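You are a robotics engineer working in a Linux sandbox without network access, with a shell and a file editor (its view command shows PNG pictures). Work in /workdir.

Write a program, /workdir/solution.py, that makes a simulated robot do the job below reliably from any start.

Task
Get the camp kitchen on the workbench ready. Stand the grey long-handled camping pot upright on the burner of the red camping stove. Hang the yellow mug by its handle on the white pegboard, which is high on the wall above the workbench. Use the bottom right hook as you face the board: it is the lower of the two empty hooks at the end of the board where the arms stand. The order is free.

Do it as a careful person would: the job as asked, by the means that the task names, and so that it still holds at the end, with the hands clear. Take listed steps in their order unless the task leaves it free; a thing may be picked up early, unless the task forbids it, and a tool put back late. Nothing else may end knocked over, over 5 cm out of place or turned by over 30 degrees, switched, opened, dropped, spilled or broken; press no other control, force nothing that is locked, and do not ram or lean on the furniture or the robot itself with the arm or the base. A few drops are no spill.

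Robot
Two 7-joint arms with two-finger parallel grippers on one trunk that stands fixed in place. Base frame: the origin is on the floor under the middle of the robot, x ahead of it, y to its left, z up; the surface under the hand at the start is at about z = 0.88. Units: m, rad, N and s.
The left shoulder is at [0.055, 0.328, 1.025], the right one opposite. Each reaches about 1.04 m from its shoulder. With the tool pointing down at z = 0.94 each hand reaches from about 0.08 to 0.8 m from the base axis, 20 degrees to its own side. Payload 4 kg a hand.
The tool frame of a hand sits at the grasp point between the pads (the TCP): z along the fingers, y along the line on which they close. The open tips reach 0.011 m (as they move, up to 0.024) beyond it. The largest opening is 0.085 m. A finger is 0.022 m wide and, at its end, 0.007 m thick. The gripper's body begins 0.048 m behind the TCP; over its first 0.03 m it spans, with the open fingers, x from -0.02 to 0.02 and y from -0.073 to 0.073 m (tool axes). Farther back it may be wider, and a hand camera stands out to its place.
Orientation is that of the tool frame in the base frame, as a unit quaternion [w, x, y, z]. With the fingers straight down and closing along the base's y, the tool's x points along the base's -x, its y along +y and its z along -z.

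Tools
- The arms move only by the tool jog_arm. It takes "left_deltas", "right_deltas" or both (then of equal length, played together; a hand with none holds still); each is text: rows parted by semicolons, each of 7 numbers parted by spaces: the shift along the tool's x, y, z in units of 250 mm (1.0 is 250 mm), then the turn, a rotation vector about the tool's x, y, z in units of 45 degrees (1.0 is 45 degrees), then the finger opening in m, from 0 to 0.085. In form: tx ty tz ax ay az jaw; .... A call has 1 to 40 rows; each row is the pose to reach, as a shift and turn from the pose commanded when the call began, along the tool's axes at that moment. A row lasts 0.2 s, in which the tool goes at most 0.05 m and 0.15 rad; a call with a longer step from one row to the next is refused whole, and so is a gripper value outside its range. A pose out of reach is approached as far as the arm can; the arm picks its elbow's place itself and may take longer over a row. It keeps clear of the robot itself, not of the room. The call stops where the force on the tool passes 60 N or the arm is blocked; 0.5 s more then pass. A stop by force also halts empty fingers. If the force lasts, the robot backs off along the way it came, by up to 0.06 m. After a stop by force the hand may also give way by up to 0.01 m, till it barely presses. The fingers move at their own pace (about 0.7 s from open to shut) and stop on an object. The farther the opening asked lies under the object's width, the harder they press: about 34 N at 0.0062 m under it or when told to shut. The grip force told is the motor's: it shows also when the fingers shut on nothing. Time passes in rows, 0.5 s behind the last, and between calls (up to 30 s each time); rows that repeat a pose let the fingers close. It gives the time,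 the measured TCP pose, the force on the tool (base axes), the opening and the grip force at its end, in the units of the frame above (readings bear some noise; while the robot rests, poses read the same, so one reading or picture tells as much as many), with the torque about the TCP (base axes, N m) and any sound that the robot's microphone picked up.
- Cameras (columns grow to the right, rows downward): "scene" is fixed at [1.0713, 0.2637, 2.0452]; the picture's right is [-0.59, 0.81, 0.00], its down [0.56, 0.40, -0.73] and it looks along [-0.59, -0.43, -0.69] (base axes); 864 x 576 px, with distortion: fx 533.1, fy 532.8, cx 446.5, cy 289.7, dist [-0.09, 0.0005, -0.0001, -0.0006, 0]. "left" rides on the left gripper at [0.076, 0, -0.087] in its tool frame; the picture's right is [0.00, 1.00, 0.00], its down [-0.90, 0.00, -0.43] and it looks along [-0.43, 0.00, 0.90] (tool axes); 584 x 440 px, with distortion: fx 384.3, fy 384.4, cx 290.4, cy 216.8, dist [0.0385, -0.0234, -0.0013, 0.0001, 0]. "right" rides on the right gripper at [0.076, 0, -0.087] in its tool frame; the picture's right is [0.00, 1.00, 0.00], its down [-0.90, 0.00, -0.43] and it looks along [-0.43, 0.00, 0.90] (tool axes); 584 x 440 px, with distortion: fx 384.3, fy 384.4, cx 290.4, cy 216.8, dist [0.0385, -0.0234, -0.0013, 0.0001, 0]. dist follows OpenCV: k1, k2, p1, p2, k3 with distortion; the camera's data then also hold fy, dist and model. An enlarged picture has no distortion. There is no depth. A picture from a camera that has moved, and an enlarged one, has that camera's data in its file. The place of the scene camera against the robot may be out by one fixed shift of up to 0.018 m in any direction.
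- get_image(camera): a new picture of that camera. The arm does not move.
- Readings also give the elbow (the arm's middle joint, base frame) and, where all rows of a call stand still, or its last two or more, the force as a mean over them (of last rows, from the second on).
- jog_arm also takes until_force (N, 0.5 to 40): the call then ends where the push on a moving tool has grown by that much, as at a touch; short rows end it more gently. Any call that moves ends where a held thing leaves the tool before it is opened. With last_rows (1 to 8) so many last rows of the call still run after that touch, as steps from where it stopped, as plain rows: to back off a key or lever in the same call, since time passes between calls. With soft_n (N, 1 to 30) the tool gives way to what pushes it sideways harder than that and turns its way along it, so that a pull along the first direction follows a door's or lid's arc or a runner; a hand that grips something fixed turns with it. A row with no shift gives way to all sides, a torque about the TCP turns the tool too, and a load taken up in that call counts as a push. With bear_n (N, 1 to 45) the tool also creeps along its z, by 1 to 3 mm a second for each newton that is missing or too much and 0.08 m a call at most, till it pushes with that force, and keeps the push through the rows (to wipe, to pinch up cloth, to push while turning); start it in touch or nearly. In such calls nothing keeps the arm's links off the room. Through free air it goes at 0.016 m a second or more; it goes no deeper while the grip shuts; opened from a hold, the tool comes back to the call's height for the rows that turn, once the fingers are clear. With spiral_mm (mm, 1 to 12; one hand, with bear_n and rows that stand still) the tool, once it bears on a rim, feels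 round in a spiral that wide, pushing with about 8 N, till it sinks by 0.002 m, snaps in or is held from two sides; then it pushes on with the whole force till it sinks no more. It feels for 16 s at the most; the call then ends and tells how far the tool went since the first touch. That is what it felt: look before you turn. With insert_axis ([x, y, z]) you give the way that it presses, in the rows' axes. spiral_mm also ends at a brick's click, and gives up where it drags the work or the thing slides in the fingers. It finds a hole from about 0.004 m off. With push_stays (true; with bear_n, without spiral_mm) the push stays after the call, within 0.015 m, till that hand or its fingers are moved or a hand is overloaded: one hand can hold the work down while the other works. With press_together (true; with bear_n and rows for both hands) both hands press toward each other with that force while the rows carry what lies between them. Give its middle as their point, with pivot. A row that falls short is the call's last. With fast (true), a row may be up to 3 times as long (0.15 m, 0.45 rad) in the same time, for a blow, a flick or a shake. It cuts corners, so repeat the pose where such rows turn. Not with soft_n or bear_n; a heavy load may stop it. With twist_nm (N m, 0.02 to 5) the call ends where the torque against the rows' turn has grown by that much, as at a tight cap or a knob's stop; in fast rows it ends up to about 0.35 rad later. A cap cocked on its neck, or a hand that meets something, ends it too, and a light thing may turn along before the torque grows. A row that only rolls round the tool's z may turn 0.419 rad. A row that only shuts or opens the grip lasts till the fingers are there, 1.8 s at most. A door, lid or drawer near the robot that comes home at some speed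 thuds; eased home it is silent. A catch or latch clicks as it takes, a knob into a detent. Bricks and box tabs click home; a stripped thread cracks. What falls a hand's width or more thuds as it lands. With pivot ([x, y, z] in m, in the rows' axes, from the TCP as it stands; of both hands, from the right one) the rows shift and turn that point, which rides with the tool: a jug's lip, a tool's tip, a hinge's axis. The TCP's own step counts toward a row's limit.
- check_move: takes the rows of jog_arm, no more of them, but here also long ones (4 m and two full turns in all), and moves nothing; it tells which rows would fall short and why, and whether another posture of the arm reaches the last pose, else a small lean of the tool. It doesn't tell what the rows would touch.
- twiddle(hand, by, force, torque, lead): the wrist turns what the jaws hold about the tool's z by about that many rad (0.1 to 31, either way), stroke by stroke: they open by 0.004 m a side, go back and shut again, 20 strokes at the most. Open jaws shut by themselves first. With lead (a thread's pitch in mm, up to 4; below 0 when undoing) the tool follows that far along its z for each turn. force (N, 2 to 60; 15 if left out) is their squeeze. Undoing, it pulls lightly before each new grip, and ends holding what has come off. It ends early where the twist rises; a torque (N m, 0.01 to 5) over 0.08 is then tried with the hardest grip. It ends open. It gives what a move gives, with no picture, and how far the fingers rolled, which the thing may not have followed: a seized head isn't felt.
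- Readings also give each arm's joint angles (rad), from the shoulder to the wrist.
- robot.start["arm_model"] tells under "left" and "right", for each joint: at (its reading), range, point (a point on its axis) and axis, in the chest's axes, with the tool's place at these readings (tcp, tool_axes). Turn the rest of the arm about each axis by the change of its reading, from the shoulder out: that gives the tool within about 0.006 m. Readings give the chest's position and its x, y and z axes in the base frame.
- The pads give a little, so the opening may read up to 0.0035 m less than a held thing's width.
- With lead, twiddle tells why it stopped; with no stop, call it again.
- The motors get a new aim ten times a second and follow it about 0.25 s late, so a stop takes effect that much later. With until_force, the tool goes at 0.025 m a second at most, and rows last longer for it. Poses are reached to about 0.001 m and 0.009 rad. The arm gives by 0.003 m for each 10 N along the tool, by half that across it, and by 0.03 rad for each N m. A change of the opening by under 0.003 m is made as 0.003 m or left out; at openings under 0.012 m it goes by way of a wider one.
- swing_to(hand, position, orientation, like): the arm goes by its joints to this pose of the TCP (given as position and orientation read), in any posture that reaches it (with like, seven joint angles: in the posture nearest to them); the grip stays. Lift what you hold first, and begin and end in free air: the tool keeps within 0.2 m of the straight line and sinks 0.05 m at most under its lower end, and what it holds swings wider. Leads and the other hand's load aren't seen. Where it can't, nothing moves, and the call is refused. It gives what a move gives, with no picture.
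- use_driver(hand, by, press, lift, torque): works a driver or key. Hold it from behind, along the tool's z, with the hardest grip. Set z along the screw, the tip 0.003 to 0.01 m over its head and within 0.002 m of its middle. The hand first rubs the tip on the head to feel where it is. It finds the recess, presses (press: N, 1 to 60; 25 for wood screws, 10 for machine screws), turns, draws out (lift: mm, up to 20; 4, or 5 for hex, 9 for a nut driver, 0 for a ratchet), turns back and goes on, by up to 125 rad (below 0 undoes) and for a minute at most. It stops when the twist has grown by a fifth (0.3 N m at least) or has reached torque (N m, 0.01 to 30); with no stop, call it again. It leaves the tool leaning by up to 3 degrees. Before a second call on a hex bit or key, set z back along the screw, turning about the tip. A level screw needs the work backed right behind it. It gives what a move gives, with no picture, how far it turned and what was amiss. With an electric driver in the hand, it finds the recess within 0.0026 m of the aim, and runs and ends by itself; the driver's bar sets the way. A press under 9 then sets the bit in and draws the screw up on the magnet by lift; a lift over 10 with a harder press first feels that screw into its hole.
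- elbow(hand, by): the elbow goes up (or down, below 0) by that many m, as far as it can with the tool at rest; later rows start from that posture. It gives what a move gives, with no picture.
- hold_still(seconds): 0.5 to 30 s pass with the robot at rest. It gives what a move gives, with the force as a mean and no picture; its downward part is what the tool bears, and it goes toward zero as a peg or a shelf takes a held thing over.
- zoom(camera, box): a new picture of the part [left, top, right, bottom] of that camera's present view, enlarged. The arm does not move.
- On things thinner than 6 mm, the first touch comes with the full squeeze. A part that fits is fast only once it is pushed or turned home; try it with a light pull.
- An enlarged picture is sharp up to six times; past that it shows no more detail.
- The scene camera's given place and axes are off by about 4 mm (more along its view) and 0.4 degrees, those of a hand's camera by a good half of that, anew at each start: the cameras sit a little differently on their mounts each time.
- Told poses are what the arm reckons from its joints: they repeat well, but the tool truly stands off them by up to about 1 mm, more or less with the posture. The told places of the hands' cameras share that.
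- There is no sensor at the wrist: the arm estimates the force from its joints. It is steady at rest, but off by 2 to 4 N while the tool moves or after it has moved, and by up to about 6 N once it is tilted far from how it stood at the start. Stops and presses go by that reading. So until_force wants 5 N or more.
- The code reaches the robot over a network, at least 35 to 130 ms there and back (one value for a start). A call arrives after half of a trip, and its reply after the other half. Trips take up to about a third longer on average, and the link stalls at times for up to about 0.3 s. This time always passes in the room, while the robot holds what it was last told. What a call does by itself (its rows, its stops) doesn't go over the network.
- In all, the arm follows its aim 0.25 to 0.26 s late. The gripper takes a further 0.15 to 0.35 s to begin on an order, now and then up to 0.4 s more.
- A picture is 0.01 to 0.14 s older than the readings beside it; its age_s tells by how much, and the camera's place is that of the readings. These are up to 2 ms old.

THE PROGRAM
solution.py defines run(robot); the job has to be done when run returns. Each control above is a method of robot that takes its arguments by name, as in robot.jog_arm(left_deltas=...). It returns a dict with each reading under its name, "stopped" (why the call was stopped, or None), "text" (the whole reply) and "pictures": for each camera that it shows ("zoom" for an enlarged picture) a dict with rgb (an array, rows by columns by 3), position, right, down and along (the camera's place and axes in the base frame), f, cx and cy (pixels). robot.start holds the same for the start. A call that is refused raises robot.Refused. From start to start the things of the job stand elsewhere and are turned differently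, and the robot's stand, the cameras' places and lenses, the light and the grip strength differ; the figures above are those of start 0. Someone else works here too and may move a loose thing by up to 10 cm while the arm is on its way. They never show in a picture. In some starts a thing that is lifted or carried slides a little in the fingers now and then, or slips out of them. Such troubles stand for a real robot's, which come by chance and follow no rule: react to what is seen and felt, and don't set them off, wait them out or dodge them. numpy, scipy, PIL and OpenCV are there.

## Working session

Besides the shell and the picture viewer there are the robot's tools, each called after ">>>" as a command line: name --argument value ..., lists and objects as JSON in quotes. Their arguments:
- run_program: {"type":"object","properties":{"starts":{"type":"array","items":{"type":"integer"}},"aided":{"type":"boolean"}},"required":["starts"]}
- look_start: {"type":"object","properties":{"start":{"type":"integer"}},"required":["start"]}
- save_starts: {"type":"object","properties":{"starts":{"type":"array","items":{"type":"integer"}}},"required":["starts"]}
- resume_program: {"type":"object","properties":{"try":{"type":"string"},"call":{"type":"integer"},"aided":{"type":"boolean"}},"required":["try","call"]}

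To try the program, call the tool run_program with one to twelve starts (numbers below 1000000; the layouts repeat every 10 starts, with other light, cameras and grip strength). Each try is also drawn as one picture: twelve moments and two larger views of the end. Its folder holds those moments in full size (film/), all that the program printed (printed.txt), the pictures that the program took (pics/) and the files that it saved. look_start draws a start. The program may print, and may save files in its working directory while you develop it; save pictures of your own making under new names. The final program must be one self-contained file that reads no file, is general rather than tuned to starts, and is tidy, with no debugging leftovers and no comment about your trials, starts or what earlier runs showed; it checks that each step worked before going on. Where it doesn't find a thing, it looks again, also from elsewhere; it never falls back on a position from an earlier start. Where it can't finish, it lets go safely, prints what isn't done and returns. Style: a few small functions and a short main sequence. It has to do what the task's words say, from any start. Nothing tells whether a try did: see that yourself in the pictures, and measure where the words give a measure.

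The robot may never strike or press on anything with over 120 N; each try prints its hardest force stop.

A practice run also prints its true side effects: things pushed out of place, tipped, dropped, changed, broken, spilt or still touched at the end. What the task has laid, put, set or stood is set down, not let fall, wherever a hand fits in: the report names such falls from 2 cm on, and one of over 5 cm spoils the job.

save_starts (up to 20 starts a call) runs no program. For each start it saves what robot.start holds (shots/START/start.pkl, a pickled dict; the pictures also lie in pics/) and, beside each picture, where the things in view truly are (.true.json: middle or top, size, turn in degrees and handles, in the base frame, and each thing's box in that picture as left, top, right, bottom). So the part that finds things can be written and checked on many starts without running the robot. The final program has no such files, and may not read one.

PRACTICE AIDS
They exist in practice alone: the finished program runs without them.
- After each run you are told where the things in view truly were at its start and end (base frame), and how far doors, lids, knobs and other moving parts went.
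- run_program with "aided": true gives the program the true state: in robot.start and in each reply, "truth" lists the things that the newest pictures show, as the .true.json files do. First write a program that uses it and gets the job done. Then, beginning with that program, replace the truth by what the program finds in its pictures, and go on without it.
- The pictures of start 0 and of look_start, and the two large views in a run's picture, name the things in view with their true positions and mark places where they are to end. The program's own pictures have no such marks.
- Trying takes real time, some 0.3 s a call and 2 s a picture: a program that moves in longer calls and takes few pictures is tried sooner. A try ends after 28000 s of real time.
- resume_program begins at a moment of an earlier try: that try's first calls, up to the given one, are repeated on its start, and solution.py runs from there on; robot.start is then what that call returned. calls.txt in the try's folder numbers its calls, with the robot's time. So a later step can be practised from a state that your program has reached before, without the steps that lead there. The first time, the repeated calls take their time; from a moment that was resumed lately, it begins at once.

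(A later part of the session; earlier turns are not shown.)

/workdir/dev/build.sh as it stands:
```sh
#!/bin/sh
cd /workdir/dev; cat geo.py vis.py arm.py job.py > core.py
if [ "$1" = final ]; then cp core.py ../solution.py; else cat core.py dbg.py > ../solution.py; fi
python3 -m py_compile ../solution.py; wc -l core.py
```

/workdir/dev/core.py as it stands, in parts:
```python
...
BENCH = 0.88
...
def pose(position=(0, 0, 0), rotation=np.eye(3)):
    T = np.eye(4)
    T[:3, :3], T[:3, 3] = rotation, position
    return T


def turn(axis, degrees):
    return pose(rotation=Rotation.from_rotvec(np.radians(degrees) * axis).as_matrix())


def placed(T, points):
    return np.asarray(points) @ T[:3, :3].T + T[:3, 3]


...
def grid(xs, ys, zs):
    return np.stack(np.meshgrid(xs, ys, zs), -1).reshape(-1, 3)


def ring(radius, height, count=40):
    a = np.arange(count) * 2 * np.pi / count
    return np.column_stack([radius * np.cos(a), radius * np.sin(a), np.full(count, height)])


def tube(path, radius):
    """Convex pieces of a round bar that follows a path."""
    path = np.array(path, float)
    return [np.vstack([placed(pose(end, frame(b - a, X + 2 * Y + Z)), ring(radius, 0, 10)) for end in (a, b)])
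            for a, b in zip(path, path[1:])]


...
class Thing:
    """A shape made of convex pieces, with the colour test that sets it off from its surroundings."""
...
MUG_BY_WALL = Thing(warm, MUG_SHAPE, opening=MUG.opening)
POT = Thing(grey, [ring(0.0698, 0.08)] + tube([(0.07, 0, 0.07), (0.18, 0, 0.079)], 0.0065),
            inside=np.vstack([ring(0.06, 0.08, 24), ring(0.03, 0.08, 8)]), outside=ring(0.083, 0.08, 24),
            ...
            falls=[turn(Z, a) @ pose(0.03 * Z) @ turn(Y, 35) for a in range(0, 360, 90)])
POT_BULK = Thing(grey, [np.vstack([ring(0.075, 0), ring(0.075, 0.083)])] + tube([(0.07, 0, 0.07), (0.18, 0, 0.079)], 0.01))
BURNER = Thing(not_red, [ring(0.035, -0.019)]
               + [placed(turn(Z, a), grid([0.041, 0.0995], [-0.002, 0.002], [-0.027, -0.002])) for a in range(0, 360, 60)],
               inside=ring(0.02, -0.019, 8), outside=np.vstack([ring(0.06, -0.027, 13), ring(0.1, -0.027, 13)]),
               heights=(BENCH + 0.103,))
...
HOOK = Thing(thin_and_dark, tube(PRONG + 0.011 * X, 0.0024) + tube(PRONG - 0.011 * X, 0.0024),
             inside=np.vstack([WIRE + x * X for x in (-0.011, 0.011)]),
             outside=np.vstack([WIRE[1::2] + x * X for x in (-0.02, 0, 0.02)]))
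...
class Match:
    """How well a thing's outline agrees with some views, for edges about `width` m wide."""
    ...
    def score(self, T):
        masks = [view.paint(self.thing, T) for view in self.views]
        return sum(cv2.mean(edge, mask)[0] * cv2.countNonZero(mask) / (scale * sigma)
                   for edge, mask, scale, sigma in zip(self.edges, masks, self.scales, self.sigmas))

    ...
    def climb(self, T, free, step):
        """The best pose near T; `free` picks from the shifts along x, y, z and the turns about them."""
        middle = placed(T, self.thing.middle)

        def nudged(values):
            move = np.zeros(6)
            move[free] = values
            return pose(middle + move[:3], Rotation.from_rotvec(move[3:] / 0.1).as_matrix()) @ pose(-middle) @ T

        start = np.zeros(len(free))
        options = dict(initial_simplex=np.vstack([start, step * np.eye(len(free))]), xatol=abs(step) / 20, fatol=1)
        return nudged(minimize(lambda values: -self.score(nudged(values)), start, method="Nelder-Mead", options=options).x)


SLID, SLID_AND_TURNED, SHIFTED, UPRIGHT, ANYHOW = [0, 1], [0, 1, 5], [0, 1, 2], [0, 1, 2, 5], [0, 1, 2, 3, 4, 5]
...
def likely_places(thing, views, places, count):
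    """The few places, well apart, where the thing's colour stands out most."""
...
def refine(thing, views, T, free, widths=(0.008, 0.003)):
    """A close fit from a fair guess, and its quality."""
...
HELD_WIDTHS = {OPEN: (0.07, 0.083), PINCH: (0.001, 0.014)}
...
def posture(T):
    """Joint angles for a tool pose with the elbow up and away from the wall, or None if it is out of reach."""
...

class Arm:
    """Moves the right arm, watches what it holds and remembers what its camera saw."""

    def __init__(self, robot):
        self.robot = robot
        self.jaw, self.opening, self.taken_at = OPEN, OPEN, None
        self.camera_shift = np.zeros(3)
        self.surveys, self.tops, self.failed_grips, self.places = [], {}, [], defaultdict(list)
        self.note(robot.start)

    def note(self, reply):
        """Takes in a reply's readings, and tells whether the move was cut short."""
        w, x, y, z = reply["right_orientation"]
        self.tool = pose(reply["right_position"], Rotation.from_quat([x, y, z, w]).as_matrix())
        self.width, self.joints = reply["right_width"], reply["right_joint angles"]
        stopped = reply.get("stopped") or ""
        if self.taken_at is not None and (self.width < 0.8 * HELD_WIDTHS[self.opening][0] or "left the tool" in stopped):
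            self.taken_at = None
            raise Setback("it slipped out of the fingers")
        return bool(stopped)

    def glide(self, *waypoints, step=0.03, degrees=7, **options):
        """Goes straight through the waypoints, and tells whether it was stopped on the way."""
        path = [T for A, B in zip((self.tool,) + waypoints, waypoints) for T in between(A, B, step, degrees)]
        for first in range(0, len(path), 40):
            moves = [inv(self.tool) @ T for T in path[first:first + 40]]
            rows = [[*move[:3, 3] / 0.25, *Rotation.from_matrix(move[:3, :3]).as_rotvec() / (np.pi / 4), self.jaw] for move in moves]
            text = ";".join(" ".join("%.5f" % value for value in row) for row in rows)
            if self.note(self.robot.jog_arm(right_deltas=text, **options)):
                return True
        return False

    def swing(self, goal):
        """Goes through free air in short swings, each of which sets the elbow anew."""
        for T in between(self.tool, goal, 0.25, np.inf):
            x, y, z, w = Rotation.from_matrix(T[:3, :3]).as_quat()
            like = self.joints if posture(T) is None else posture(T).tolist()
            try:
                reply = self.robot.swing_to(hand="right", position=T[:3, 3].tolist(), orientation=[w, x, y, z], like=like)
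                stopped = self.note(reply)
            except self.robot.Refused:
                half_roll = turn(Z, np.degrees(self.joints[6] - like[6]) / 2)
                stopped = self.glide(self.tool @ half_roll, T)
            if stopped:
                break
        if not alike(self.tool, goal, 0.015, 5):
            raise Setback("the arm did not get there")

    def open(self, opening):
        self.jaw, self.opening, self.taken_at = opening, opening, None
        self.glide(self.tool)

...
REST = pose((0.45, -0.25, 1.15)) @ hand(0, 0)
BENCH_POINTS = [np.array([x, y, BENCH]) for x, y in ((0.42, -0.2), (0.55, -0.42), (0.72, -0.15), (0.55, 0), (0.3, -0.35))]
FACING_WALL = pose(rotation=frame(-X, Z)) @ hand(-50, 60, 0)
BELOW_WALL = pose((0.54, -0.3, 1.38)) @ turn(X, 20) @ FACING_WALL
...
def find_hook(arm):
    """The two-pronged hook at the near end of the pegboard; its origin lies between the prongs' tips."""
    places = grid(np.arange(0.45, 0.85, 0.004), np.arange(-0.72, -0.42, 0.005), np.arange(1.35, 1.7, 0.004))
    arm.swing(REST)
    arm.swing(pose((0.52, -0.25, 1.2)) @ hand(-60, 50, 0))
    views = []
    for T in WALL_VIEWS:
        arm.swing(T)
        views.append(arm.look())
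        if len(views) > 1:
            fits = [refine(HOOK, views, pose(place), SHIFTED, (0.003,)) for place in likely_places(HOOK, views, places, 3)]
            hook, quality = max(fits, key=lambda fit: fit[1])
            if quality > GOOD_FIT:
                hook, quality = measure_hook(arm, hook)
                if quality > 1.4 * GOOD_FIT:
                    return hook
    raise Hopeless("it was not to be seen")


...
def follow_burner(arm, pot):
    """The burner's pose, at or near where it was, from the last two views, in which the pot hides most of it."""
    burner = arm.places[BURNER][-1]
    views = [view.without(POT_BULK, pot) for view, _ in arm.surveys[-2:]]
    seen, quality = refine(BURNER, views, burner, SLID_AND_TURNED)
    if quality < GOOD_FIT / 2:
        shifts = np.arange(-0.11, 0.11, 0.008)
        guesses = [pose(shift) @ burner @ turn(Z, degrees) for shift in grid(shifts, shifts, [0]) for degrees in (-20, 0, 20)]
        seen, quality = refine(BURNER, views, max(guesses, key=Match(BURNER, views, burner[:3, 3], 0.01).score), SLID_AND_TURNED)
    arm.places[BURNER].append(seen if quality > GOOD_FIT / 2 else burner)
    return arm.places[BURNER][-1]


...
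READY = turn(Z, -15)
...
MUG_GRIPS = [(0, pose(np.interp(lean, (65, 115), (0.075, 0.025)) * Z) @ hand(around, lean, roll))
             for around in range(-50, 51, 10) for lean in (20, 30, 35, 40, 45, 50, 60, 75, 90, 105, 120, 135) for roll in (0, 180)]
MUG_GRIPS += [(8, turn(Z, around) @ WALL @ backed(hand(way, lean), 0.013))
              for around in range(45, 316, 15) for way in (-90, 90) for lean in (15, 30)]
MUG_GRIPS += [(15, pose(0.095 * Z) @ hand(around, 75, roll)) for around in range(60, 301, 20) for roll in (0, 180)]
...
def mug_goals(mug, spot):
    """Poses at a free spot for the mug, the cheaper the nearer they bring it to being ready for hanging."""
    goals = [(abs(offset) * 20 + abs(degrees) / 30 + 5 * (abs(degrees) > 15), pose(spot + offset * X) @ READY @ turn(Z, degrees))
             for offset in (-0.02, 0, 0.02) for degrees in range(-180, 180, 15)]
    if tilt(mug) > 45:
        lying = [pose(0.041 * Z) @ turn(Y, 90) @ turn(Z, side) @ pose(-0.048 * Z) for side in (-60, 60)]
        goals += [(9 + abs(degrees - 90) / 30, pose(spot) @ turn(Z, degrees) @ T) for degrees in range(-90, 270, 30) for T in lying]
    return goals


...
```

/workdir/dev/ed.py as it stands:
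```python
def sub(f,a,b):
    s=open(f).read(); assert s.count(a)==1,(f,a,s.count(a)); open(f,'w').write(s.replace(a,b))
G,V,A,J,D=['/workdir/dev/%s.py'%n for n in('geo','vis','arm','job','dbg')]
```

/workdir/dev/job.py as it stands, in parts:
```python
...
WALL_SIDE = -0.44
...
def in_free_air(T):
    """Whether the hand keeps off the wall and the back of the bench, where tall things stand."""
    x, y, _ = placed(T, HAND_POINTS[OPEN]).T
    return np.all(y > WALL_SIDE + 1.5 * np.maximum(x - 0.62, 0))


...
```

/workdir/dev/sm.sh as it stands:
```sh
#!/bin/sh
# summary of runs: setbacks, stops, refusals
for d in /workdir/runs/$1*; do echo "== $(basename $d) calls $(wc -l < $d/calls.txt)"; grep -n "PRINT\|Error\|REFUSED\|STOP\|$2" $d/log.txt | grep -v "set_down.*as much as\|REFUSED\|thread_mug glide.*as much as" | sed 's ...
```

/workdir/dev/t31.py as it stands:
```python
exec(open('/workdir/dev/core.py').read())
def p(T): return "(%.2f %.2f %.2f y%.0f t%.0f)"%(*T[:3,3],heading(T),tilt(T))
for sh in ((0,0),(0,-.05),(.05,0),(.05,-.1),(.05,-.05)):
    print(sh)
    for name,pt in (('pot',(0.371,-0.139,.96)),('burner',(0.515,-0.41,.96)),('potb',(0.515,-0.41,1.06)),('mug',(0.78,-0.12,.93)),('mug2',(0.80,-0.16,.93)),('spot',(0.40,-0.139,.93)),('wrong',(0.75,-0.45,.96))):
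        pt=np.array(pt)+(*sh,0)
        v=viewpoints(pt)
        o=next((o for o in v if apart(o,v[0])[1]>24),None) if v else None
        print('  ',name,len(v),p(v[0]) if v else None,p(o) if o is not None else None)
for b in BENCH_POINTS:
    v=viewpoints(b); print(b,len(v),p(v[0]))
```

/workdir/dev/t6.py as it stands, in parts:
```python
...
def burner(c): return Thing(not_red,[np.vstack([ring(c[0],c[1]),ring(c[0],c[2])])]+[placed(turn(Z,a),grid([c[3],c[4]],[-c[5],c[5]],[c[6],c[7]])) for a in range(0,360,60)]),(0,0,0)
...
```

```bash
cd /workdir; cat > /tmp/e2.py <<'E'
exec(open('/workdir/dev/ed.py').read())
sub(V,'''POT = Thing(grey, [ring(0.0698, 0.08)] + tube([(0.07, 0, 0.07), (0.18, 0, 0.079)], 0.0065),''',
'''POT_HANDLE = [(0.07, 0, 0.07), (0.18, 0, 0.079)]
POT = Thing(grey, [ring(0.0698, 0.08)] + tube(POT_HANDLE, 0.0065),''')
sub(V,'''+ tube([(0.07, 0, 0.07), (0.18, 0, 0.079)], 0.01))
BURNER = Thing(not_red, [ring(0.035, -0.019)]
               + [placed(turn(Z, a), grid([0.041, 0.0995], [-0.002, 0.002], [-0.027, -0.002])) for a in range(0, 360, 60)],
''','''+ tube(POT_HANDLE, 0.01))
POT_REST = grid([0.041, 0.0995], [-0.002, 0.002], [-0.027, -0.002])
BURNER = Thing(not_red, [ring(0.035, -0.019)] + [placed(turn(Z, a), POT_REST) for a in range(0, 360, 60)],
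''')
sub(V,'''        return nudged(minimize(lambda values: -self.score(nudged(values)), start, method="Nelder-Mead", options=options).x)
''','''        best = minimize(lambda values: -self.score(nudged(values)), start, method="Nelder-Mead", options=options)
        return nudged(best.x)
''')
sub(A,'''        if self.taken_at is not None and (self.width < 0.8 * HELD_WIDTHS[self.opening][0] or "left the tool" in stopped):
''','''        empty = self.width < 0.8 * HELD_WIDTHS[self.opening][0] or "left the tool" in stopped
        if self.taken_at is not None and empty:
''')
sub(A,'''            moves = [inv(self.tool) @ T for T in path[first:first + 40]]
            rows = [[*move[:3, 3] / 0.25, *Rotation.from_matrix(move[:3, :3]).as_rotvec() / (np.pi / 4), self.jaw] for move in moves]
            text = ";".join(" ".join("%.5f" % value for value in row) for row in rows)
            if self.note(self.robot.jog_arm(right_deltas=text, **options)):
''','''            rows = ";".join(jog_row(inv(self.tool) @ T, self.jaw) for T in path[first:first + 40])
            if self.note(self.robot.jog_arm(right_deltas=rows, **options)):
''')
sub(A,'''class Arm:
''','''def jog_row(move, jaw):
    twist = Rotation.from_matrix(move[:3, :3]).as_rotvec()
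    return " ".join(f"{value:.5f}" for value in (*move[:3, 3] / 0.25, *twist / (np.pi / 4), jaw))


class Arm:
''')
sub(A,'''            x, y, z, w = Rotation.from_matrix(T[:3, :3]).as_quat()
            like = self.joints if posture(T) is None else posture(T).tolist()
            try:
                reply = self.robot.swing_to(hand="right", position=T[:3, 3].tolist(), orientation=[w, x, y, z], like=like)
                stopped = self.note(reply)
''','''            x, y, z, w = Rotation.from_matrix(T[:3, :3]).as_quat()
            target = dict(position=T[:3, 3].tolist(), orientation=[w, x, y, z])
            like = self.joints if posture(T) is None else posture(T).tolist()
            try:
                stopped = self.note(self.robot.swing_to(hand="right", like=like, **target))
''')
sub(J,'''BENCH_POINTS = [np.array([x, y, BENCH]) for x, y in ((0.42, -0.2), (0.55, -0.42), (0.72, -0.15), (0.55, 0), (0.3, -0.35))]
''','''BENCH_POINTS = grid([0.42, 0.57, 0.72], [-0.15, -0.4], [BENCH])
''')
sub(J,'''            fits = [refine(HOOK, views, pose(place), SHIFTED, (0.003,)) for place in likely_places(HOOK, views, places, 3)]
''','''            guesses = likely_places(HOOK, views, places, 3)
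            fits = [refine(HOOK, views, pose(place), SHIFTED, (0.003,)) for place in guesses]
''')
sub(J,'''        shifts = np.arange(-0.11, 0.11, 0.008)
        guesses = [pose(shift) @ burner @ turn(Z, degrees) for shift in grid(shifts, shifts, [0]) for degrees in (-20, 0, 20)]
        seen, quality = refine(BURNER, views, max(guesses, key=Match(BURNER, views, burner[:3, 3], 0.01).score), SLID_AND_TURNED)
''','''        steps = np.arange(-0.11, 0.11, 0.008)
        guesses = [pose(shift) @ burner @ turn(Z, a) for shift in grid(steps, steps, [0]) for a in (-20, 0, 20)]
        guess = max(guesses, key=Match(BURNER, views, burner[:3, 3], 0.01).score)
        seen, quality = refine(BURNER, views, guess, SLID_AND_TURNED)
''')
sub(J,'''             for around in range(-50, 51, 10) for lean in (20, 30, 35, 40, 45, 50, 60, 75, 90, 105, 120, 135) for roll in (0, 180)]
''','''             for around in range(-50, 51, 10)
             for lean in (20, 30, 35, 40, 45, 50, 60, 75, 90, 105, 120, 135) for roll in (0, 180)]
''')
sub(J,'''    goals = [(abs(offset) * 20 + abs(degrees) / 30 + 5 * (abs(degrees) > 15), pose(spot + offset * X) @ READY @ turn(Z, degrees))
             for offset in (-0.02, 0, 0.02) for degrees in range(-180, 180, 15)]
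''','''    goals = [(abs(offset) * 20 + abs(a) / 30 + 5 * (abs(a) > 15), pose(spot + offset * X) @ READY @ turn(Z, a))
             for offset in (-0.02, 0, 0.02) for a in range(-180, 180, 15)]
''')
sub(J,'''        goals += [(9 + abs(degrees - 90) / 30, pose(spot) @ turn(Z, degrees) @ T) for degrees in range(-90, 270, 30) for T in lying]
''','''        goals += [(9 + abs(a - 90) / 30, pose(spot) @ turn(Z, a) @ T) for a in range(-90, 270, 30) for T in lying]
''')
E
python /tmp/e2.py; sh dev/build.sh; awk 'length>120{print NR": "$0}' dev/core.py; python dev/t31.py | tail -6
```

```text
976 core.py
[ 0.42 -0.15  0.88] 52 (0.43 -0.16 1.12 y-35 t165)
[ 0.57 -0.15  0.88] 39 (0.54 -0.13 1.12 y-35 t154)
[ 0.72 -0.15  0.88] 25 (0.65 -0.10 1.12 y-35 t138)
[ 0.42 -0.4   0.88] 42 (0.41 -0.37 1.12 y-80 t155)
[ 0.57 -0.4   0.88] 37 (0.56 -0.37 1.12 y-80 t154)
[ 0.72 -0.4   0.88] 19 (0.65 -0.35 1.12 y-35 t138)
```

```bash
cd /workdir; cat > /tmp/e3.py <<'E'
exec(open('/workdir/dev/ed.py').read())
sub(J,"    return np.all(y > WALL_SIDE + 1.5 * np.maximum(x - 0.62, 0))","    return np.all(y > np.interp(x, (0.62, 0.72), (WALL_SIDE, WALL_SIDE + 0.235)))")
E
python /tmp/e3.py; sh dev/build.sh; sed -i 's/>24/>28/' dev/t31.py; python dev/t31.py | grep -v "spot\| pot "
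```

```text
976 core.py
(0, 0)
   burner 31 (0.51 -0.36 1.17 y-80 t149) (0.44 -0.36 1.16 y-35 t139)
   potb 25 (0.51 -0.36 1.27 y-80 t149) (0.44 -0.36 1.26 y-35 t139)
   mug 22 (0.70 -0.06 1.13 y-35 t135) (0.68 -0.14 1.13 y10 t135)
   mug2 21 (0.72 -0.10 1.13 y-35 t135) (0.67 -0.18 1.12 y10 t125)
   wrong 9 (0.62 -0.36 1.12 y-35 t115) None
(0, -0.05)
   burner 22 (0.50 -0.37 1.16 y-80 t139) (0.39 -0.37 1.12 y-35 t119)
   potb 19 (0.50 -0.37 1.26 y-80 t139) (0.39 -0.37 1.22 y-35 t119)
   mug 22 (0.70 -0.11 1.13 y-35 t135) (0.65 -0.19 1.12 y10 t125)
   mug2 22 (0.72 -0.15 1.13 y-35 t135) (0.64 -0.24 1.12 y10 t115)
   wrong 6 (0.56 -0.37 1.19 y-35 t115) None
(0.05, 0)
   burner 33 (0.56 -0.38 1.18 y-80 t154) (0.51 -0.37 1.17 y-35 t144)
   potb 25 (0.51 -0.37 1.27 y-35 t144) (0.55 -0.34 1.27 y-80 t144)
   mug 16 (0.74 -0.06 1.13 y-35 t135) (0.70 -0.14 1.12 y10 t125)
   mug2 14 (0.77 -0.10 1.13 y-35 t135) (0.70 -0.08 1.12 y-55 t115)
   wrong 4 (0.61 -0.32 1.19 y-35 t115) None
(0.05, -0.1)
   burner 17 (0.55 -0.41 1.15 y-80 t134) (0.47 -0.37 1.12 y-55 t114)
   potb 15 (0.55 -0.41 1.25 y-80 t134) (0.47 -0.37 1.21 y-55 t114)
   mug 17 (0.72 -0.17 1.13 y-55 t135) (0.70 -0.13 1.12 y-35 t115)
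   mug2 14 (0.75 -0.17 1.12 y-55 t125) (0.63 -0.30 1.16 y10 t115)
   wrong 1 (0.56 -0.38 1.26 y-35 t115) None
(0.05, -0.05)
   burner 28 (0.55 -0.39 1.17 y-80 t144) (0.45 -0.38 1.13 y-35 t124)
   potb 24 (0.55 -0.39 1.27 y-80 t144) (0.45 -0.38 1.23 y-35 t124)
   mug 19 (0.75 -0.11 1.13 y-35 t135) (0.67 -0.20 1.12 y10 t115)
   mug2 15 (0.72 -0.17 1.13 y-55 t135) (0.72 -0.12 1.12 y-35 t115)
   wrong 4 (0.61 -0.37 1.19 y-35 t115) None
[ 0.42 -0.15  0.88] 52 (0.43 -0.16 1.12 y-35 t165)
[ 0.57 -0.15  0.88] 39 (0.54 -0.13 1.12 y-35 t154)
[ 0.72 -0.15  0.88] 25 (0.65 -0.10 1.12 y-35 t138)
[ 0.42 -0.4   0.88] 42 (0.41 -0.37 1.12 y-80 t155)
[ 0.57 -0.4   0.88] 37 (0.56 -0.37 1.12 y-80 t154)
[ 0.72 -0.4   0.88] 15 (0.62 -0.33 1.12 y-35 t128)
```

>>> run_program --starts '[50,52,53,57,65,62]' --aided true

```text
start 50: the program ran to its end; ended at 412 s after 169 calls; force stops 0; side effects: none; picture: runs/028_start50/film.png
truly, at the start (base frame, m): camping pot middle [0.424, -0.12, 0.923], turned 110.0 degrees; butane table stove trivet top [0.515, -0.41, 0.983], turned 180.0 degrees; mug middle [0.78, -0.139, 0.936], turned -90.0 degrees; bottom right pegboard hook top [0.632, -0.571, 1.553], turned 180.0 degrees; butane table stove knob middle [0.355, -0.271, 0.918], turned to 0.0 degrees (shut 0.0, open 180.0); butane canister middle [0.353, -0.41, 0.922], turned 180.0 degrees; butane table stove canister lock middle [0.333, -0.472, 0.936], slid to 0.0 (shut 0.0, open 0.016); butane table stove middle [0.47, -0.41, 0.931], turned 180.0 degrees; chalk drawer middle [0.384, -0.562, 1.278], slid to 0.0 (shut 0.0, open 0.105); felt pads drawer middle [0.281, -0.562, 1.278], slid to 0.0 (shut 0.0, open 0.105); eyelets drawer middle [0.384, -0.562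, 1.346], slid to 0.0 (shut 0.0, open 0.105); rivets drawer middle [0.281, -0.562, 1.346], slid to 0.0 (shut 0.0, open 0.105); empty seltzer can middle [0.58, -0.16, 0.941], turned -20.0 degrees; shims drawer middle [0.178, -0.562, 1.278], slid to 0.0 (shut 0.0, open 0.105); fuses drawer middle [0.384, -0.562, 1.414], slid to 0.0 (shut 0.0, open 0.105); cotters drawer middle [0.178, -0.562, 1.346], slid to 0.0 (shut 0.0, open 0.105)
truly, at the end (base frame, m): camping pot middle [0.455, -0.399, 1.026], turned -100.0 degrees; butane table stove trivet top [0.515, -0.41, 0.983], turned 180.0 degrees; mug middle [0.636, -0.56, 1.509], turned -154.0 degrees; bottom right pegboard hook top [0.632, -0.571, 1.553], turned 180.0 degrees; chalk drawer middle [0.384, -0.562, 1.278], slid to 0.0 (shut 0.0, open 0.105); eyelets drawer middle [0.384, -0.562, 1.346], slid to 0.0 (shut 0.0, open 0.105); felt pads drawer middle [0.281, -0.562, 1.278], slid to 0.0 (shut 0.0, open 0.105); fuses drawer middle [0.384, -0.562, 1.414], slid to 0.0 (shut 0.0, open 0.105); rivets drawer middle [0.281, -0.562, 1.346], slid to 0.0 (shut 0.0, open 0.105); can crusher lever middle [0.731, -0.329, 1.231], turned to 88.0 degrees (shut 0.0, open 88.0); wire nuts drawer middle [0.281, -0.562, 1.414], slid to 0.0 (shut 0.0, open 0.105); screws drawer middle [0.384, -0.562, 1.482], slid to 0.0 (shut 0.0, open 0.105); shims drawer middle [0.178, -0.562, 1.278], slid to 0.0 (shut 0.0, open 0.105); anchors drawer middle [0.281, -0.562, 1.482], slid to 0.0 (shut 0.0, open 0.105); cotters drawer middle [0.178, -0.562, 1.346], slid to 0.0 (shut 0.0, open 0.105); braces drawer middle [0.384, -0.562, 1.55], slid to 0.0 (shut 0.0, open 0.105)
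truly, parts that move: butane table stove knob turns from 0 (shut) to 180 (open) degrees: 0 at the start, 0 to 0 on the way, 0 at the end; butane table stove canister lock slides from 0 (shut) to 16 (open) mm: 0 at the start, 0 to 0 on the way, 0 at the end; chalk drawer slides from 0 (shut) to 105 (open) mm: 0 at the start, 0 to 0 on the way, 0 at the end; felt pads drawer slides from 0 (shut) to 105 (open) mm: 0 at the start, 0 to 0 on the way, 0 at the end; eyelets drawer slides from 0 (shut) to 105 (open) mm: 0 at the start, 0 to 0 on the way, 0 at the end; rivets drawer slides from 0 (shut) to 105 (open) mm: 0 at the start, 0 to 0 on the way, 0 at the end; shims drawer slides from 0 (shut) to 105 (open) mm: 0 at the start, 0 to 0 on the way, 0 at the end; fuses drawer slides from 0 (shut) to 105 (open) mm: 0 at the start, 0 to 0 on the way, 0 at the end
Setback, hanging the mug: it is not where it was
Setback, hanging the mug: it slipped out of the fingers

start 52: the program ran to its end; ended at 383 s after 159 calls; force stops 0; side effects: none; picture: runs/028_start52/film.png
truly, at the start (base frame, m): camping pot middle [0.424, -0.17, 0.923], turned 110.0 degrees; butane table stove trivet top [0.515, -0.46, 0.983], turned 180.0 degrees; mug middle [0.78, -0.189, 0.936], turned -90.0 degrees; bottom right pegboard hook top [0.632, -0.621, 1.553], turned 180.0 degrees; butane table stove knob middle [0.355, -0.321, 0.918], turned to 0.0 degrees (shut 0.0, open 180.0); butane canister middle [0.353, -0.46, 0.922], turned 180.0 degrees; butane table stove canister lock middle [0.333, -0.522, 0.936], slid to 0.0 (shut 0.0, open 0.016); butane table stove middle [0.47, -0.46, 0.931], turned 180.0 degrees; empty seltzer can middle [0.58, -0.21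, 0.941], turned -20.0 degrees; chalk drawer middle [0.384, -0.612, 1.278], slid to 0.0 (shut 0.0, open 0.105); felt pads drawer middle [0.281, -0.612, 1.278], slid to 0.0 (shut 0.0, open 0.105); empty seltzer can middle [0.58, -0.13, 0.941], turned -90.0 degrees; eyelets drawer middle [0.384, -0.612, 1.346], slid to 0.0 (shut 0.0, open 0.105); rivets drawer middle [0.281, -0.612, 1.346], slid to 0.0 (shut 0.0, open 0.105); shims drawer middle [0.178, -0.612, 1.278], slid to 0.0 (shut 0.0, open 0.105); can crusher lever middle [0.731, -0.379, 1.231], turned to 88.0 degrees (shut 0.0, open 88.0)
truly, at the end (base frame, m): camping pot middle [0.474, -0.418, 1.026], turned -140.0 degrees; butane table stove trivet top [0.515, -0.46, 0.983], turned 180.0 degrees; mug middle [0.637, -0.612, 1.509], turned -156.0 degrees; bottom right pegboard hook top [0.632, -0.621, 1.553], turned 180.0 degrees; chalk drawer middle [0.384, -0.612, 1.278], slid to 0.0 (shut 0.0, open 0.105); felt pads drawer middle [0.281, -0.612, 1.278], slid to 0.0 (shut 0.0, open 0.105); eyelets drawer middle [0.384, -0.612, 1.346], slid to 0.0 (shut 0.0, open 0.105); rivets drawer middle [0.281, -0.612, 1.346], slid to 0.0 (shut 0.0, open 0.105); fuses drawer middle [0.384, -0.612, 1.414], slid to 0.0 (shut 0.0, open 0.105); butane table stove knob middle [0.355, -0.321, 0.918], turned to 0.0 degrees (shut 0.0, open 180.0); butane canister middle [0.353, -0.46, 0.922], turned 180.0 degrees; shims drawer middle [0.178, -0.612, 1.278], slid to 0.0 (shut 0.0, open 0.105); wire nuts drawer middle [0.281, -0.612, 1.414], slid to 0.0 (shut 0.0, open 0.105); butane table stove canister lock middle [0.333, -0.522, 0.936], slid to 0.0 (shut 0.0, open 0.016); butane table stove middle [0.47, -0.46, 0.931],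 turned 180.0 degrees; cotters drawer middle [0.178, -0.612, 1.346], slid to 0.0 (shut 0.0, open 0.105)
truly, parts that move: butane table stove knob turns from 0 (shut) to 180 (open) degrees: 0 at the start, 0 to 0 on the way, 0 at the end; butane table stove canister lock slides from 0 (shut) to 16 (open) mm: 0 at the start, 0 to 0 on the way, 0 at the end; chalk drawer slides from 0 (shut) to 105 (open) mm: 0 at the start, 0 to 0 on the way, 0 at the end; felt pads drawer slides from 0 (shut) to 105 (open) mm: 0 at the start, 0 to 0 on the way, 0 at the end; eyelets drawer slides from 0 (shut) to 105 (open) mm: 0 at the start, 0 to 0 on the way, 0 at the end; rivets drawer slides from 0 (shut) to 105 (open) mm: 0 at the start, 0 to 0 on the way, 0 at the end; shims drawer slides from 0 (shut) to 105 (open) mm: 0 at the start, 0 to 0 on the way, 0 at the end; can crusher lever turns from 0 (shut) to 88 (open) degrees: 88 at the start, 88 to 88 on the way, 88 at the end
Setback, hanging the mug: it is not where it was

start 53: the program ran to its end; ended at 363 s after 147 calls; force stops 0; side effects: none; picture: runs/028_start53/film.png
truly, at the start (base frame, m): camping pot middle [0.474, -0.12, 0.923], turned 110.0 degrees; butane table stove trivet top [0.565, -0.41, 0.983], turned 180.0 degrees; mug middle [0.83, -0.139, 0.936], turned -90.0 degrees; bottom right pegboard hook top [0.682, -0.571, 1.553], turned 180.0 degrees; butane table stove knob middle [0.405, -0.271, 0.918], turned to 0.0 degrees (shut 0.0, open 180.0); butane canister middle [0.403, -0.41, 0.922], turned 180.0 degrees; butane table stove canister lock middle [0.383, -0.472, 0.936], slid to 0.0 (shut 0.0, open 0.016); felt pads drawer middle [0.331, -0.562, 1.278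], slid to 0.0 (shut 0.0, open 0.105); chalk drawer middle [0.434, -0.562, 1.278], slid to 0.0 (shut 0.0, open 0.105); butane table stove middle [0.52, -0.41, 0.931], turned 180.0 degrees; rivets drawer middle [0.331, -0.562, 1.346], slid to 0.0 (shut 0.0, open 0.105); eyelets drawer middle [0.434, -0.562, 1.346], slid to 0.0 (shut 0.0, open 0.105); cotters drawer middle [0.228, -0.562, 1.346], slid to 0.0 (shut 0.0, open 0.105); empty seltzer can middle [0.63, -0.16, 0.941], turned -20.0 degrees; wire nuts drawer middle [0.331, -0.562, 1.414], slid to 0.0 (shut 0.0, open 0.105); odd keys drawer middle [0.125, -0.562, 1.278], slid to 0.0 (shut 0.0, open 0.105)
truly, at the end (base frame, m): camping pot middle [0.507, -0.397, 1.026], turned -100.0 degrees; butane table stove trivet top [0.565, -0.41, 0.983], turned 180.0 degrees; mug middle [0.686, -0.566, 1.509], turned -171.0 degrees; bottom right pegboard hook top [0.682, -0.571, 1.553], turned 180.0 degrees; chalk drawer middle [0.434, -0.562, 1.278], slid to 0.0 (shut 0.0, open 0.105); eyelets drawer middle [0.434, -0.562, 1.346], slid to 0.0 (shut 0.0, open 0.105); felt pads drawer middle [0.331, -0.562, 1.278], slid to 0.0 (shut 0.0, open 0.105); fuses drawer middle [0.434, -0.562, 1.414], slid to 0.0 (shut 0.0, open 0.105); rivets drawer middle [0.331, -0.562, 1.346], slid to 0.0 (shut 0.0, open 0.105); can crusher lever middle [0.781, -0.329, 1.231], turned to 88.0 degrees (shut 0.0, open 88.0); wire nuts drawer middle [0.331, -0.562, 1.414], slid to 0.0 (shut 0.0, open 0.105); screws drawer middle [0.434, -0.562, 1.482], slid to 0.0 (shut 0.0, open 0.105); shims drawer middle [0.228, -0.562, 1.278], slid to 0.0 (shut 0.0, open 0.105); cotters drawer middle [0.228, -0.562, 1.346], slid to 0.0 (shut 0.0, open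 0.105); anchors drawer middle [0.331, -0.562, 1.482], slid to 0.0 (shut 0.0, open 0.105); butane canister middle [0.403, -0.41, 0.922], turned 180.0 degrees
truly, parts that move: butane table stove knob turns from 0 (shut) to 180 (open) degrees: 0 at the start, 0 to 0 on the way, 0 at the end; butane table stove canister lock slides from 0 (shut) to 16 (open) mm: 0 at the start, 0 to 0 on the way, 0 at the end; felt pads drawer slides from 0 (shut) to 105 (open) mm: 0 at the start, 0 to 0 on the way, 0 at the end; chalk drawer slides from 0 (shut) to 105 (open) mm: 0 at the start, 0 to 0 on the way, 0 at the end; rivets drawer slides from 0 (shut) to 105 (open) mm: 0 at the start, 0 to 0 on the way, 0 at the end; eyelets drawer slides from 0 (shut) to 105 (open) mm: 0 at the start, 0 to 0 on the way, 0 at the end; cotters drawer slides from 0 (shut) to 105 (open) mm: 0 at the start, 0 to 0 on the way, 0 at the end; wire nuts drawer slides from 0 (shut) to 105 (open) mm: 0 at the start, 0 to 0 on the way, 0 at the end
Setback, hanging the mug: it is not where it was

start 57: the program ran to its end; ended at 360 s after 152 calls; force stops 0; side effects: none; picture: runs/028_start57/film.png
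truly, at the start (base frame, m): camping pot middle [0.474, -0.17, 0.923], turned 110.0 degrees; butane table stove trivet top [0.565, -0.46, 0.983], turned 180.0 degrees; mug middle [0.83, -0.189, 0.936], turned -90.0 degrees; bottom right pegboard hook top [0.682, -0.621, 1.553], turned 180.0 degrees; butane table stove knob middle [0.405, -0.321, 0.918], turned to 0.0 degrees (shut 0.0, open 180.0); butane canister middle [0.403, -0.46, 0.922], turned 180.0 degrees; butane table stove canister lock middle [0.383, -0.522, 0.936], slid to 0.0 (shut 0.0, open 0.016); butane table stove middle [0.52, -0.46, 0.931], turned 180.0 degrees; felt pads drawer middle [0.331, -0.612, 1.278], slid to 0.0 (shut 0.0, open 0.105); chalk drawer middle [0.434, -0.612, 1.278], slid to 0.0 (shut 0.0, open 0.105); empty seltzer can middle [0.63, -0.21, 0.941], turned -20.0 degrees; shims drawer middle [0.228, -0.612, 1.278], slid to 0.0 (shut 0.0, open 0.105); rivets drawer middle [0.331, -0.612, 1.346], slid to 0.0 (shut 0.0, open 0.105); eyelets drawer middle [0.434, -0.612, 1.346], slid to 0.0 (shut 0.0, open 0.105); empty seltzer can middle [0.63, -0.13, 0.941], turned -90.0 degrees; cotters drawer middle [0.228, -0.612, 1.346], slid to 0.0 (shut 0.0, open 0.105)
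truly, at the end (base frame, m): camping pot middle [0.508, -0.448, 1.026], turned -100.0 degrees; butane table stove trivet top [0.565, -0.46, 0.983], turned 180.0 degrees; mug middle [0.685, -0.616, 1.509], turned -174.0 degrees; bottom right pegboard hook top [0.682, -0.621, 1.553], turned 180.0 degrees; chalk drawer middle [0.434, -0.612, 1.278], slid to 0.0 (shut 0.0, open 0.105); eyelets drawer middle [0.434, -0.612, 1.346], slid to 0.0 (shut 0.0, open 0.105); felt pads drawer middle [0.331, -0.612, 1.278], slid to 0.0 (shut 0.0, open 0.105); rivets drawer middle [0.331, -0.612, 1.346], slid to 0.0 (shut 0.0, open 0.105); fuses drawer middle [0.434, -0.612, 1.414], slid to 0.0 (shut 0.0, open 0.105); wire nuts drawer middle [0.331, -0.612, 1.414], slid to 0.0 (shut 0.0, open 0.105); butane table stove knob middle [0.405, -0.321, 0.918], turned to 0.0 degrees (shut 0.0, open 180.0); butane canister middle [0.403, -0.46, 0.922], turned 180.0 degrees; shims drawer middle [0.228, -0.612, 1.278], slid to 0.0 (shut 0.0, open 0.105); can crusher lever middle [0.781, -0.379, 1.231], turned to 88.0 degrees (shut 0.0, open 88.0); butane table stove canister lock middle [0.383, -0.522, 0.936], slid to 0.0 (shut 0.0, open 0.016); butane table stove middle [0.52, -0.46, 0.931], turned 180.0 degrees
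truly, parts that move: butane table stove knob turns from 0 (shut) to 180 (open) degrees: 0 at the start, 0 to 0 on the way, 0 at the end; butane table stove canister lock slides from 0 (shut) to 16 (open) mm: 0 at the start, 0 to 0 on the way, 0 at the end; felt pads drawer slides from 0 (shut) to 105 (open) mm: 0 at the start, 0 to 0 on the way, 0 at the end; chalk drawer slides from 0 (shut) to 105 (open) mm: 0 at the start, 0 to 0 on the way, 0 at the end; shims drawer slides from 0 (shut) to 105 (open) mm: 0 at the start, 0 to 0 on the way, 0 at the end; rivets drawer slides from 0 (shut) to 105 (open) mm: 0 at the start, 0 to 0 on the way, 0 at the end; eyelets drawer slides from 0 (shut) to 105 (open) mm: 0 at the start, 0 to 0 on the way, 0 at the end; cotters drawer slides from 0 (shut) to 105 (open) mm: 0 at the start, 0 to 0 on the way, 0 at the end
Setback, hanging the mug: it is not where it was

start 65: the program ran to its end; ended at 326 s after 139 calls; force stops 0; side effects: none; picture: runs/028_start65/film.png
truly, at the start (base frame, m): camping pot middle [0.474, -0.22, 0.923], turned 110.0 degrees; butane table stove trivet top [0.565, -0.51, 0.983], turned 180.0 degrees; mug middle [0.83, -0.239, 0.936], turned -90.0 degrees; bottom right pegboard hook top [0.682, -0.671, 1.553], turned 180.0 degrees; butane table stove knob middle [0.405, -0.371, 0.918], turned to 0.0 degrees (shut 0.0, open 180.0); butane canister middle [0.403, -0.51, 0.922], turned 180.0 degrees; butane table stove canister lock middle [0.383, -0.572, 0.936], slid to 0.0 (shut 0.0, open 0.016); butane table stove middle [0.52, -0.51, 0.931], turned 180.0 degrees; empty seltzer can middle [0.63, -0.26, 0.941], turned -20.0 degrees; empty seltzer can middle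 [0.63, -0.18, 0.941], turned -90.0 degrees; felt pads drawer middle [0.331, -0.662, 1.278], slid to 0.0 (shut 0.0, open 0.105); chalk drawer middle [0.434, -0.662, 1.278], slid to 0.0 (shut 0.0, open 0.105); shims drawer middle [0.228, -0.662, 1.278], slid to 0.0 (shut 0.0, open 0.105); rivets drawer middle [0.331, -0.662, 1.346], slid to 0.0 (shut 0.0, open 0.105); eyelets drawer middle [0.434, -0.662, 1.346], slid to 0.0 (shut 0.0, open 0.105); cotters drawer middle [0.228, -0.662, 1.346], slid to 0.0 (shut 0.0, open 0.105)
truly, at the end (base frame, m): camping pot middle [0.507, -0.501, 1.026], turned -100.0 degrees; butane table stove trivet top [0.565, -0.51, 0.983], turned 180.0 degrees; mug middle [0.687, -0.665, 1.509], turned -80.0 degrees; bottom right pegboard hook top [0.682, -0.671, 1.553], turned 180.0 degrees; chalk drawer middle [0.434, -0.662, 1.278], slid to 0.0 (shut 0.0, open 0.105); butane table stove knob middle [0.405, -0.371, 0.918], turned to 0.0 degrees (shut 0.0, open 180.0); can crusher lever middle [0.781, -0.429, 1.231], turned to 88.0 degrees (shut 0.0, open 88.0); eyelets drawer middle [0.434, -0.662, 1.346], slid to 0.0 (shut 0.0, open 0.105); felt pads drawer middle [0.331, -0.662, 1.278], slid to 0.0 (shut 0.0, open 0.105); butane canister middle [0.403, -0.51, 0.922], turned 180.0 degrees; butane table stove middle [0.52, -0.51, 0.931], turned 180.0 degrees; empty seltzer can middle [0.63, -0.26, 0.941], turned -20.0 degrees; butane table stove canister lock middle [0.383, -0.572, 0.936], slid to 0.0 (shut 0.0, open 0.016); rivets drawer middle [0.331, -0.662, 1.346], slid to 0.0 (shut 0.0, open 0.105); can crusher ram middle [0.8, -0.35, 1.108], slid to 0.115 (shut 0.0, open 0.115); fuses drawer middle [0.434, -0.662, 1.414], slid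 to 0.0 (shut 0.0, open 0.105)
truly, parts that move: butane table stove knob turns from 0 (shut) to 180 (open) degrees: 0 at the start, 0 to 0 on the way, 0 at the end; butane table stove canister lock slides from 0 (shut) to 16 (open) mm: 0 at the start, 0 to 0 on the way, 0 at the end; felt pads drawer slides from 0 (shut) to 105 (open) mm: 0 at the start, 0 to 0 on the way, 0 at the end; chalk drawer slides from 0 (shut) to 105 (open) mm: 0 at the start, 0 to 0 on the way, 0 at the end; shims drawer slides from 0 (shut) to 105 (open) mm: 0 at the start, 0 to 0 on the way, 0 at the end; rivets drawer slides from 0 (shut) to 105 (open) mm: 0 at the start, 0 to 0 on the way, 0 at the end; eyelets drawer slides from 0 (shut) to 105 (open) mm: 0 at the start, 0 to 0 on the way, 0 at the end; cotters drawer slides from 0 (shut) to 105 (open) mm: 0 at the start, 0 to 0 on the way, 0 at the end

start 62: the program ran to its end; ended at 326 s after 138 calls; force stops 0; side effects: none; picture: runs/028_start62/film.png
truly, at the start (base frame, m): camping pot middle [0.424, -0.17, 0.923], turned 110.0 degrees; butane table stove trivet top [0.515, -0.46, 0.983], turned 180.0 degrees; mug middle [0.78, -0.189, 0.936], turned -90.0 degrees; bottom right pegboard hook top [0.632, -0.621, 1.553], turned 180.0 degrees; butane table stove knob middle [0.355, -0.321, 0.918], turned to 0.0 degrees (shut 0.0, open 180.0); butane canister middle [0.353, -0.46, 0.922], turned 180.0 degrees; butane table stove canister lock middle [0.333, -0.522, 0.936], slid to 0.0 (shut 0.0, open 0.016); butane table stove middle [0.47, -0.46, 0.931], turned 180.0 degrees; empty seltzer can middle [0.58, -0.21, 0.941], turned -20.0 degrees; chalk drawer middle [0.384, -0.612, 1.278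], slid to 0.0 (shut 0.0, open 0.105); felt pads drawer middle [0.281, -0.612, 1.278], slid to 0.0 (shut 0.0, open 0.105); empty seltzer can middle [0.58, -0.13, 0.941], turned -90.0 degrees; eyelets drawer middle [0.384, -0.612, 1.346], slid to 0.0 (shut 0.0, open 0.105); rivets drawer middle [0.281, -0.612, 1.346], slid to 0.0 (shut 0.0, open 0.105); shims drawer middle [0.178, -0.612, 1.278], slid to 0.0 (shut 0.0, open 0.105); can crusher lever middle [0.731, -0.379, 1.231], turned to 88.0 degrees (shut 0.0, open 88.0)
truly, at the end (base frame, m): camping pot middle [0.475, -0.415, 1.026], turned -140.0 degrees; butane table stove trivet top [0.515, -0.46, 0.983], turned 180.0 degrees; mug middle [0.636, -0.616, 1.509], turned -176.0 degrees; bottom right pegboard hook top [0.632, -0.621, 1.553], turned 180.0 degrees; chalk drawer middle [0.384, -0.612, 1.278], slid to 0.0 (shut 0.0, open 0.105); felt pads drawer middle [0.281, -0.612, 1.278], slid to 0.0 (shut 0.0, open 0.105); eyelets drawer middle [0.384, -0.612, 1.346], slid to 0.0 (shut 0.0, open 0.105); rivets drawer middle [0.281, -0.612, 1.346], slid to 0.0 (shut 0.0, open 0.105); fuses drawer middle [0.384, -0.612, 1.414], slid to 0.0 (shut 0.0, open 0.105); butane canister middle [0.353, -0.46, 0.922], turned 180.0 degrees; shims drawer middle [0.178, -0.612, 1.278], slid to 0.0 (shut 0.0, open 0.105); wire nuts drawer middle [0.281, -0.612, 1.414], slid to 0.0 (shut 0.0, open 0.105); butane table stove canister lock middle [0.333, -0.522, 0.936], slid to 0.0 (shut 0.0, open 0.016); butane table stove middle [0.47, -0.46, 0.931], turned 180.0 degrees; cotters drawer middle [0.178, -0.612, 1.346], slid to 0.0 (shut 0.0, open 0.105); can crusher lever middle [0.731, -0.379, 1.231], turned to 88.0 degrees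 (shut 0.0, open 88.0)
truly, parts that move: butane table stove knob turns from 0 (shut) to 180 (open) degrees: 0 at the start, 0 to 0 on the way, 0 at the end; butane table stove canister lock slides from 0 (shut) to 16 (open) mm: 0 at the start, 0 to 0 on the way, 0 at the end; chalk drawer slides from 0 (shut) to 105 (open) mm: 0 at the start, 0 to 0 on the way, 0 at the end; felt pads drawer slides from 0 (shut) to 105 (open) mm: 0 at the start, 0 to 0 on the way, 0 at the end; eyelets drawer slides from 0 (shut) to 105 (open) mm: 0 at the start, 0 to 0 on the way, 0 at the end; rivets drawer slides from 0 (shut) to 105 (open) mm: 0 at the start, 0 to 0 on the way, 0 at the end; shims drawer slides from 0 (shut) to 105 (open) mm: 0 at the start, 0 to 0 on the way, 0 at the end; can crusher lever turns from 0 (shut) to 88 (open) degrees: 88 at the start, 88 to 88 on the way, 88 at the end
```

```bash
cd /workdir; for s in 50 52 53 57; do echo "== $s"; grep -B12 "not where it was" runs/028_start$s/log.txt | grep "recognise\|refine in take\|pic.*take\|pic.*locate\|plan" | sed 's/pot\[[^]]*\] y[-0-9.]* t[0-9]* //' | cut -c1-150; grep "recognise in locate" runs/028_start$s/log.txt | sed -n '7,8p'; done; sh dev/sm.sh 028 MOVED | cut -c1-180
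```

```text
== 50
recognise in locate -> (0.4018 -0.1410 0.8796 y-117 t0) 0.59
recognise in locate -> (0.4017 -0.1409 0.8804 y-116 t0) 0.58
plan in carry_low -> (0.0000 0.0000 0.0750 y180 t160) (0.3982 -0.1403 0.8800 y-15 t0)
   #87 pic 29 take look mug[0.329, -0.084, 0.928] y-115.0 t0
refine in take -> (0.4057 -0.1503 0.8804 y-116 t0) 0.00
recognise in locate -> (0.7794 -0.1214 0.8878 y-90 t0) 0.53
recognise in locate -> (0.7793 -0.1215 0.8878 y-90 t0) 0.52
== 52
plan in carry_low -> (-0.0382 -0.0011 0.0892 y-95 t160) (0.3997 -0.1919 0.8800 y-120 t0)
   #65 pic 25 take look mug[0.75, -0.192, 0.936] y-92.0 t0
refine in take -> (0.7827 -0.1754 0.8901 y-90 t0) 0.07
recognise in locate -> (0.7799 -0.1720 0.8903 y-89 t0) 0.54
recognise in locate -> (0.7802 -0.1722 0.8901 y-90 t0) 0.50
== 53
recognise in locate -> (0.4478 -0.1356 0.8808 y-127 t0) 0.64
recognise in locate -> (0.4481 -0.1356 0.8810 y-126 t0) 0.66
plan in carry_low -> (0.0000 0.0000 0.0750 y10 t160) (0.4499 -0.1396 0.8800 y-15 t0)
   #86 pic 29 take look mug[0.438, -0.202, 0.928] y-125.0 t0
refine in take -> (0.4505 -0.1234 0.8810 y-126 t0) 0.04
recognise in locate -> (0.8301 -0.1195 0.8888 y-89 t0) 0.51
recognise in locate -> (0.8308 -0.1200 0.8870 y-90 t0) 0.48
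== 57
recognise in locate -> (0.4595 -0.1911 0.8809 y-111 t0) 0.62
recognise in locate -> (0.4596 -0.1915 0.8805 y-111 t0) 0.61
plan in carry_low -> (0.0000 0.0000 0.0750 y170 t160) (0.4504 -0.1896 0.8800 y-15 t0)
   #88 pic 29 take look mug[0.541, -0.209, 0.928] y-108.0 t0
refine in take -> (0.4700 -0.2028 0.8805 y-111 t0) 0.03
recognise in locate -> (0.8308 -0.1702 0.8878 y-89 t0) 0.52
recognise in locate -> (0.8306 -0.1700 0.8884 y-89 t0) 0.48
== 028_start50 calls 164
116:PRINT Setback,hanging the mug: it is not where it was
165:   #125 t327 cradle_mug glide (0.3963 -0.1388 0.9990 y71 t111) w0529 e-0.03 pot[0.455,-0.399,1.026] y-100.0 t0 mug[0.434,-0.134,0.928] y-8.0 t2 STOP  5 : the held thing left th
166:PRINT Setback,hanging the mug: it slipped out of the fingers
== 028_start52 calls 155
88:PRINT Setback,hanging the mug: it is not where it was
== 028_start53 calls 145
115:PRINT Setback,hanging the mug: it is not where it was
== 028_start57 calls 149
117:PRINT Setback,hanging the mug: it is not where it was
== 028_start62 calls 134
== 028_start65 calls 136
```

```bash
cd /workdir; cp dev/geo.py dev/vis.py dev/arm.py dev/job.py dev/old3/; sh dev/build.sh final; cmp solution.py dev/core.py && echo same; grep -n "open(\|pickle\|truth\|print(" solution.py; python -c "import ast;ast.parse(open('solution.py').read())"; tail -5 solution.py
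```

```text
976 core.py
same
440:    def open(self, opening):
654:    arm.open(opening_for(grip))
695:    arm.open(arm.opening)
702:    arm.open(OPEN)
938:    arm.open(OPEN)
958:            print(f"Setback, {what}: {setback}")
963:    print(f"NOT DONE, {what}: {reason}")
972:        print("NOT DONE, hanging the mug: that needs the hook, and the room where the pot stood")
        print("NOT DONE, hanging the mug: that needs the hook, and the room where the pot stood")
        return
    spot = arm.places[POT][0][:3, 3] * (1, 1, 0) + 0.03 * X + BENCH * Z
    persist(arm, "hanging the mug", hang_mug, hook, spot)
    persist(arm, "checking the pot", stand_pot)
```

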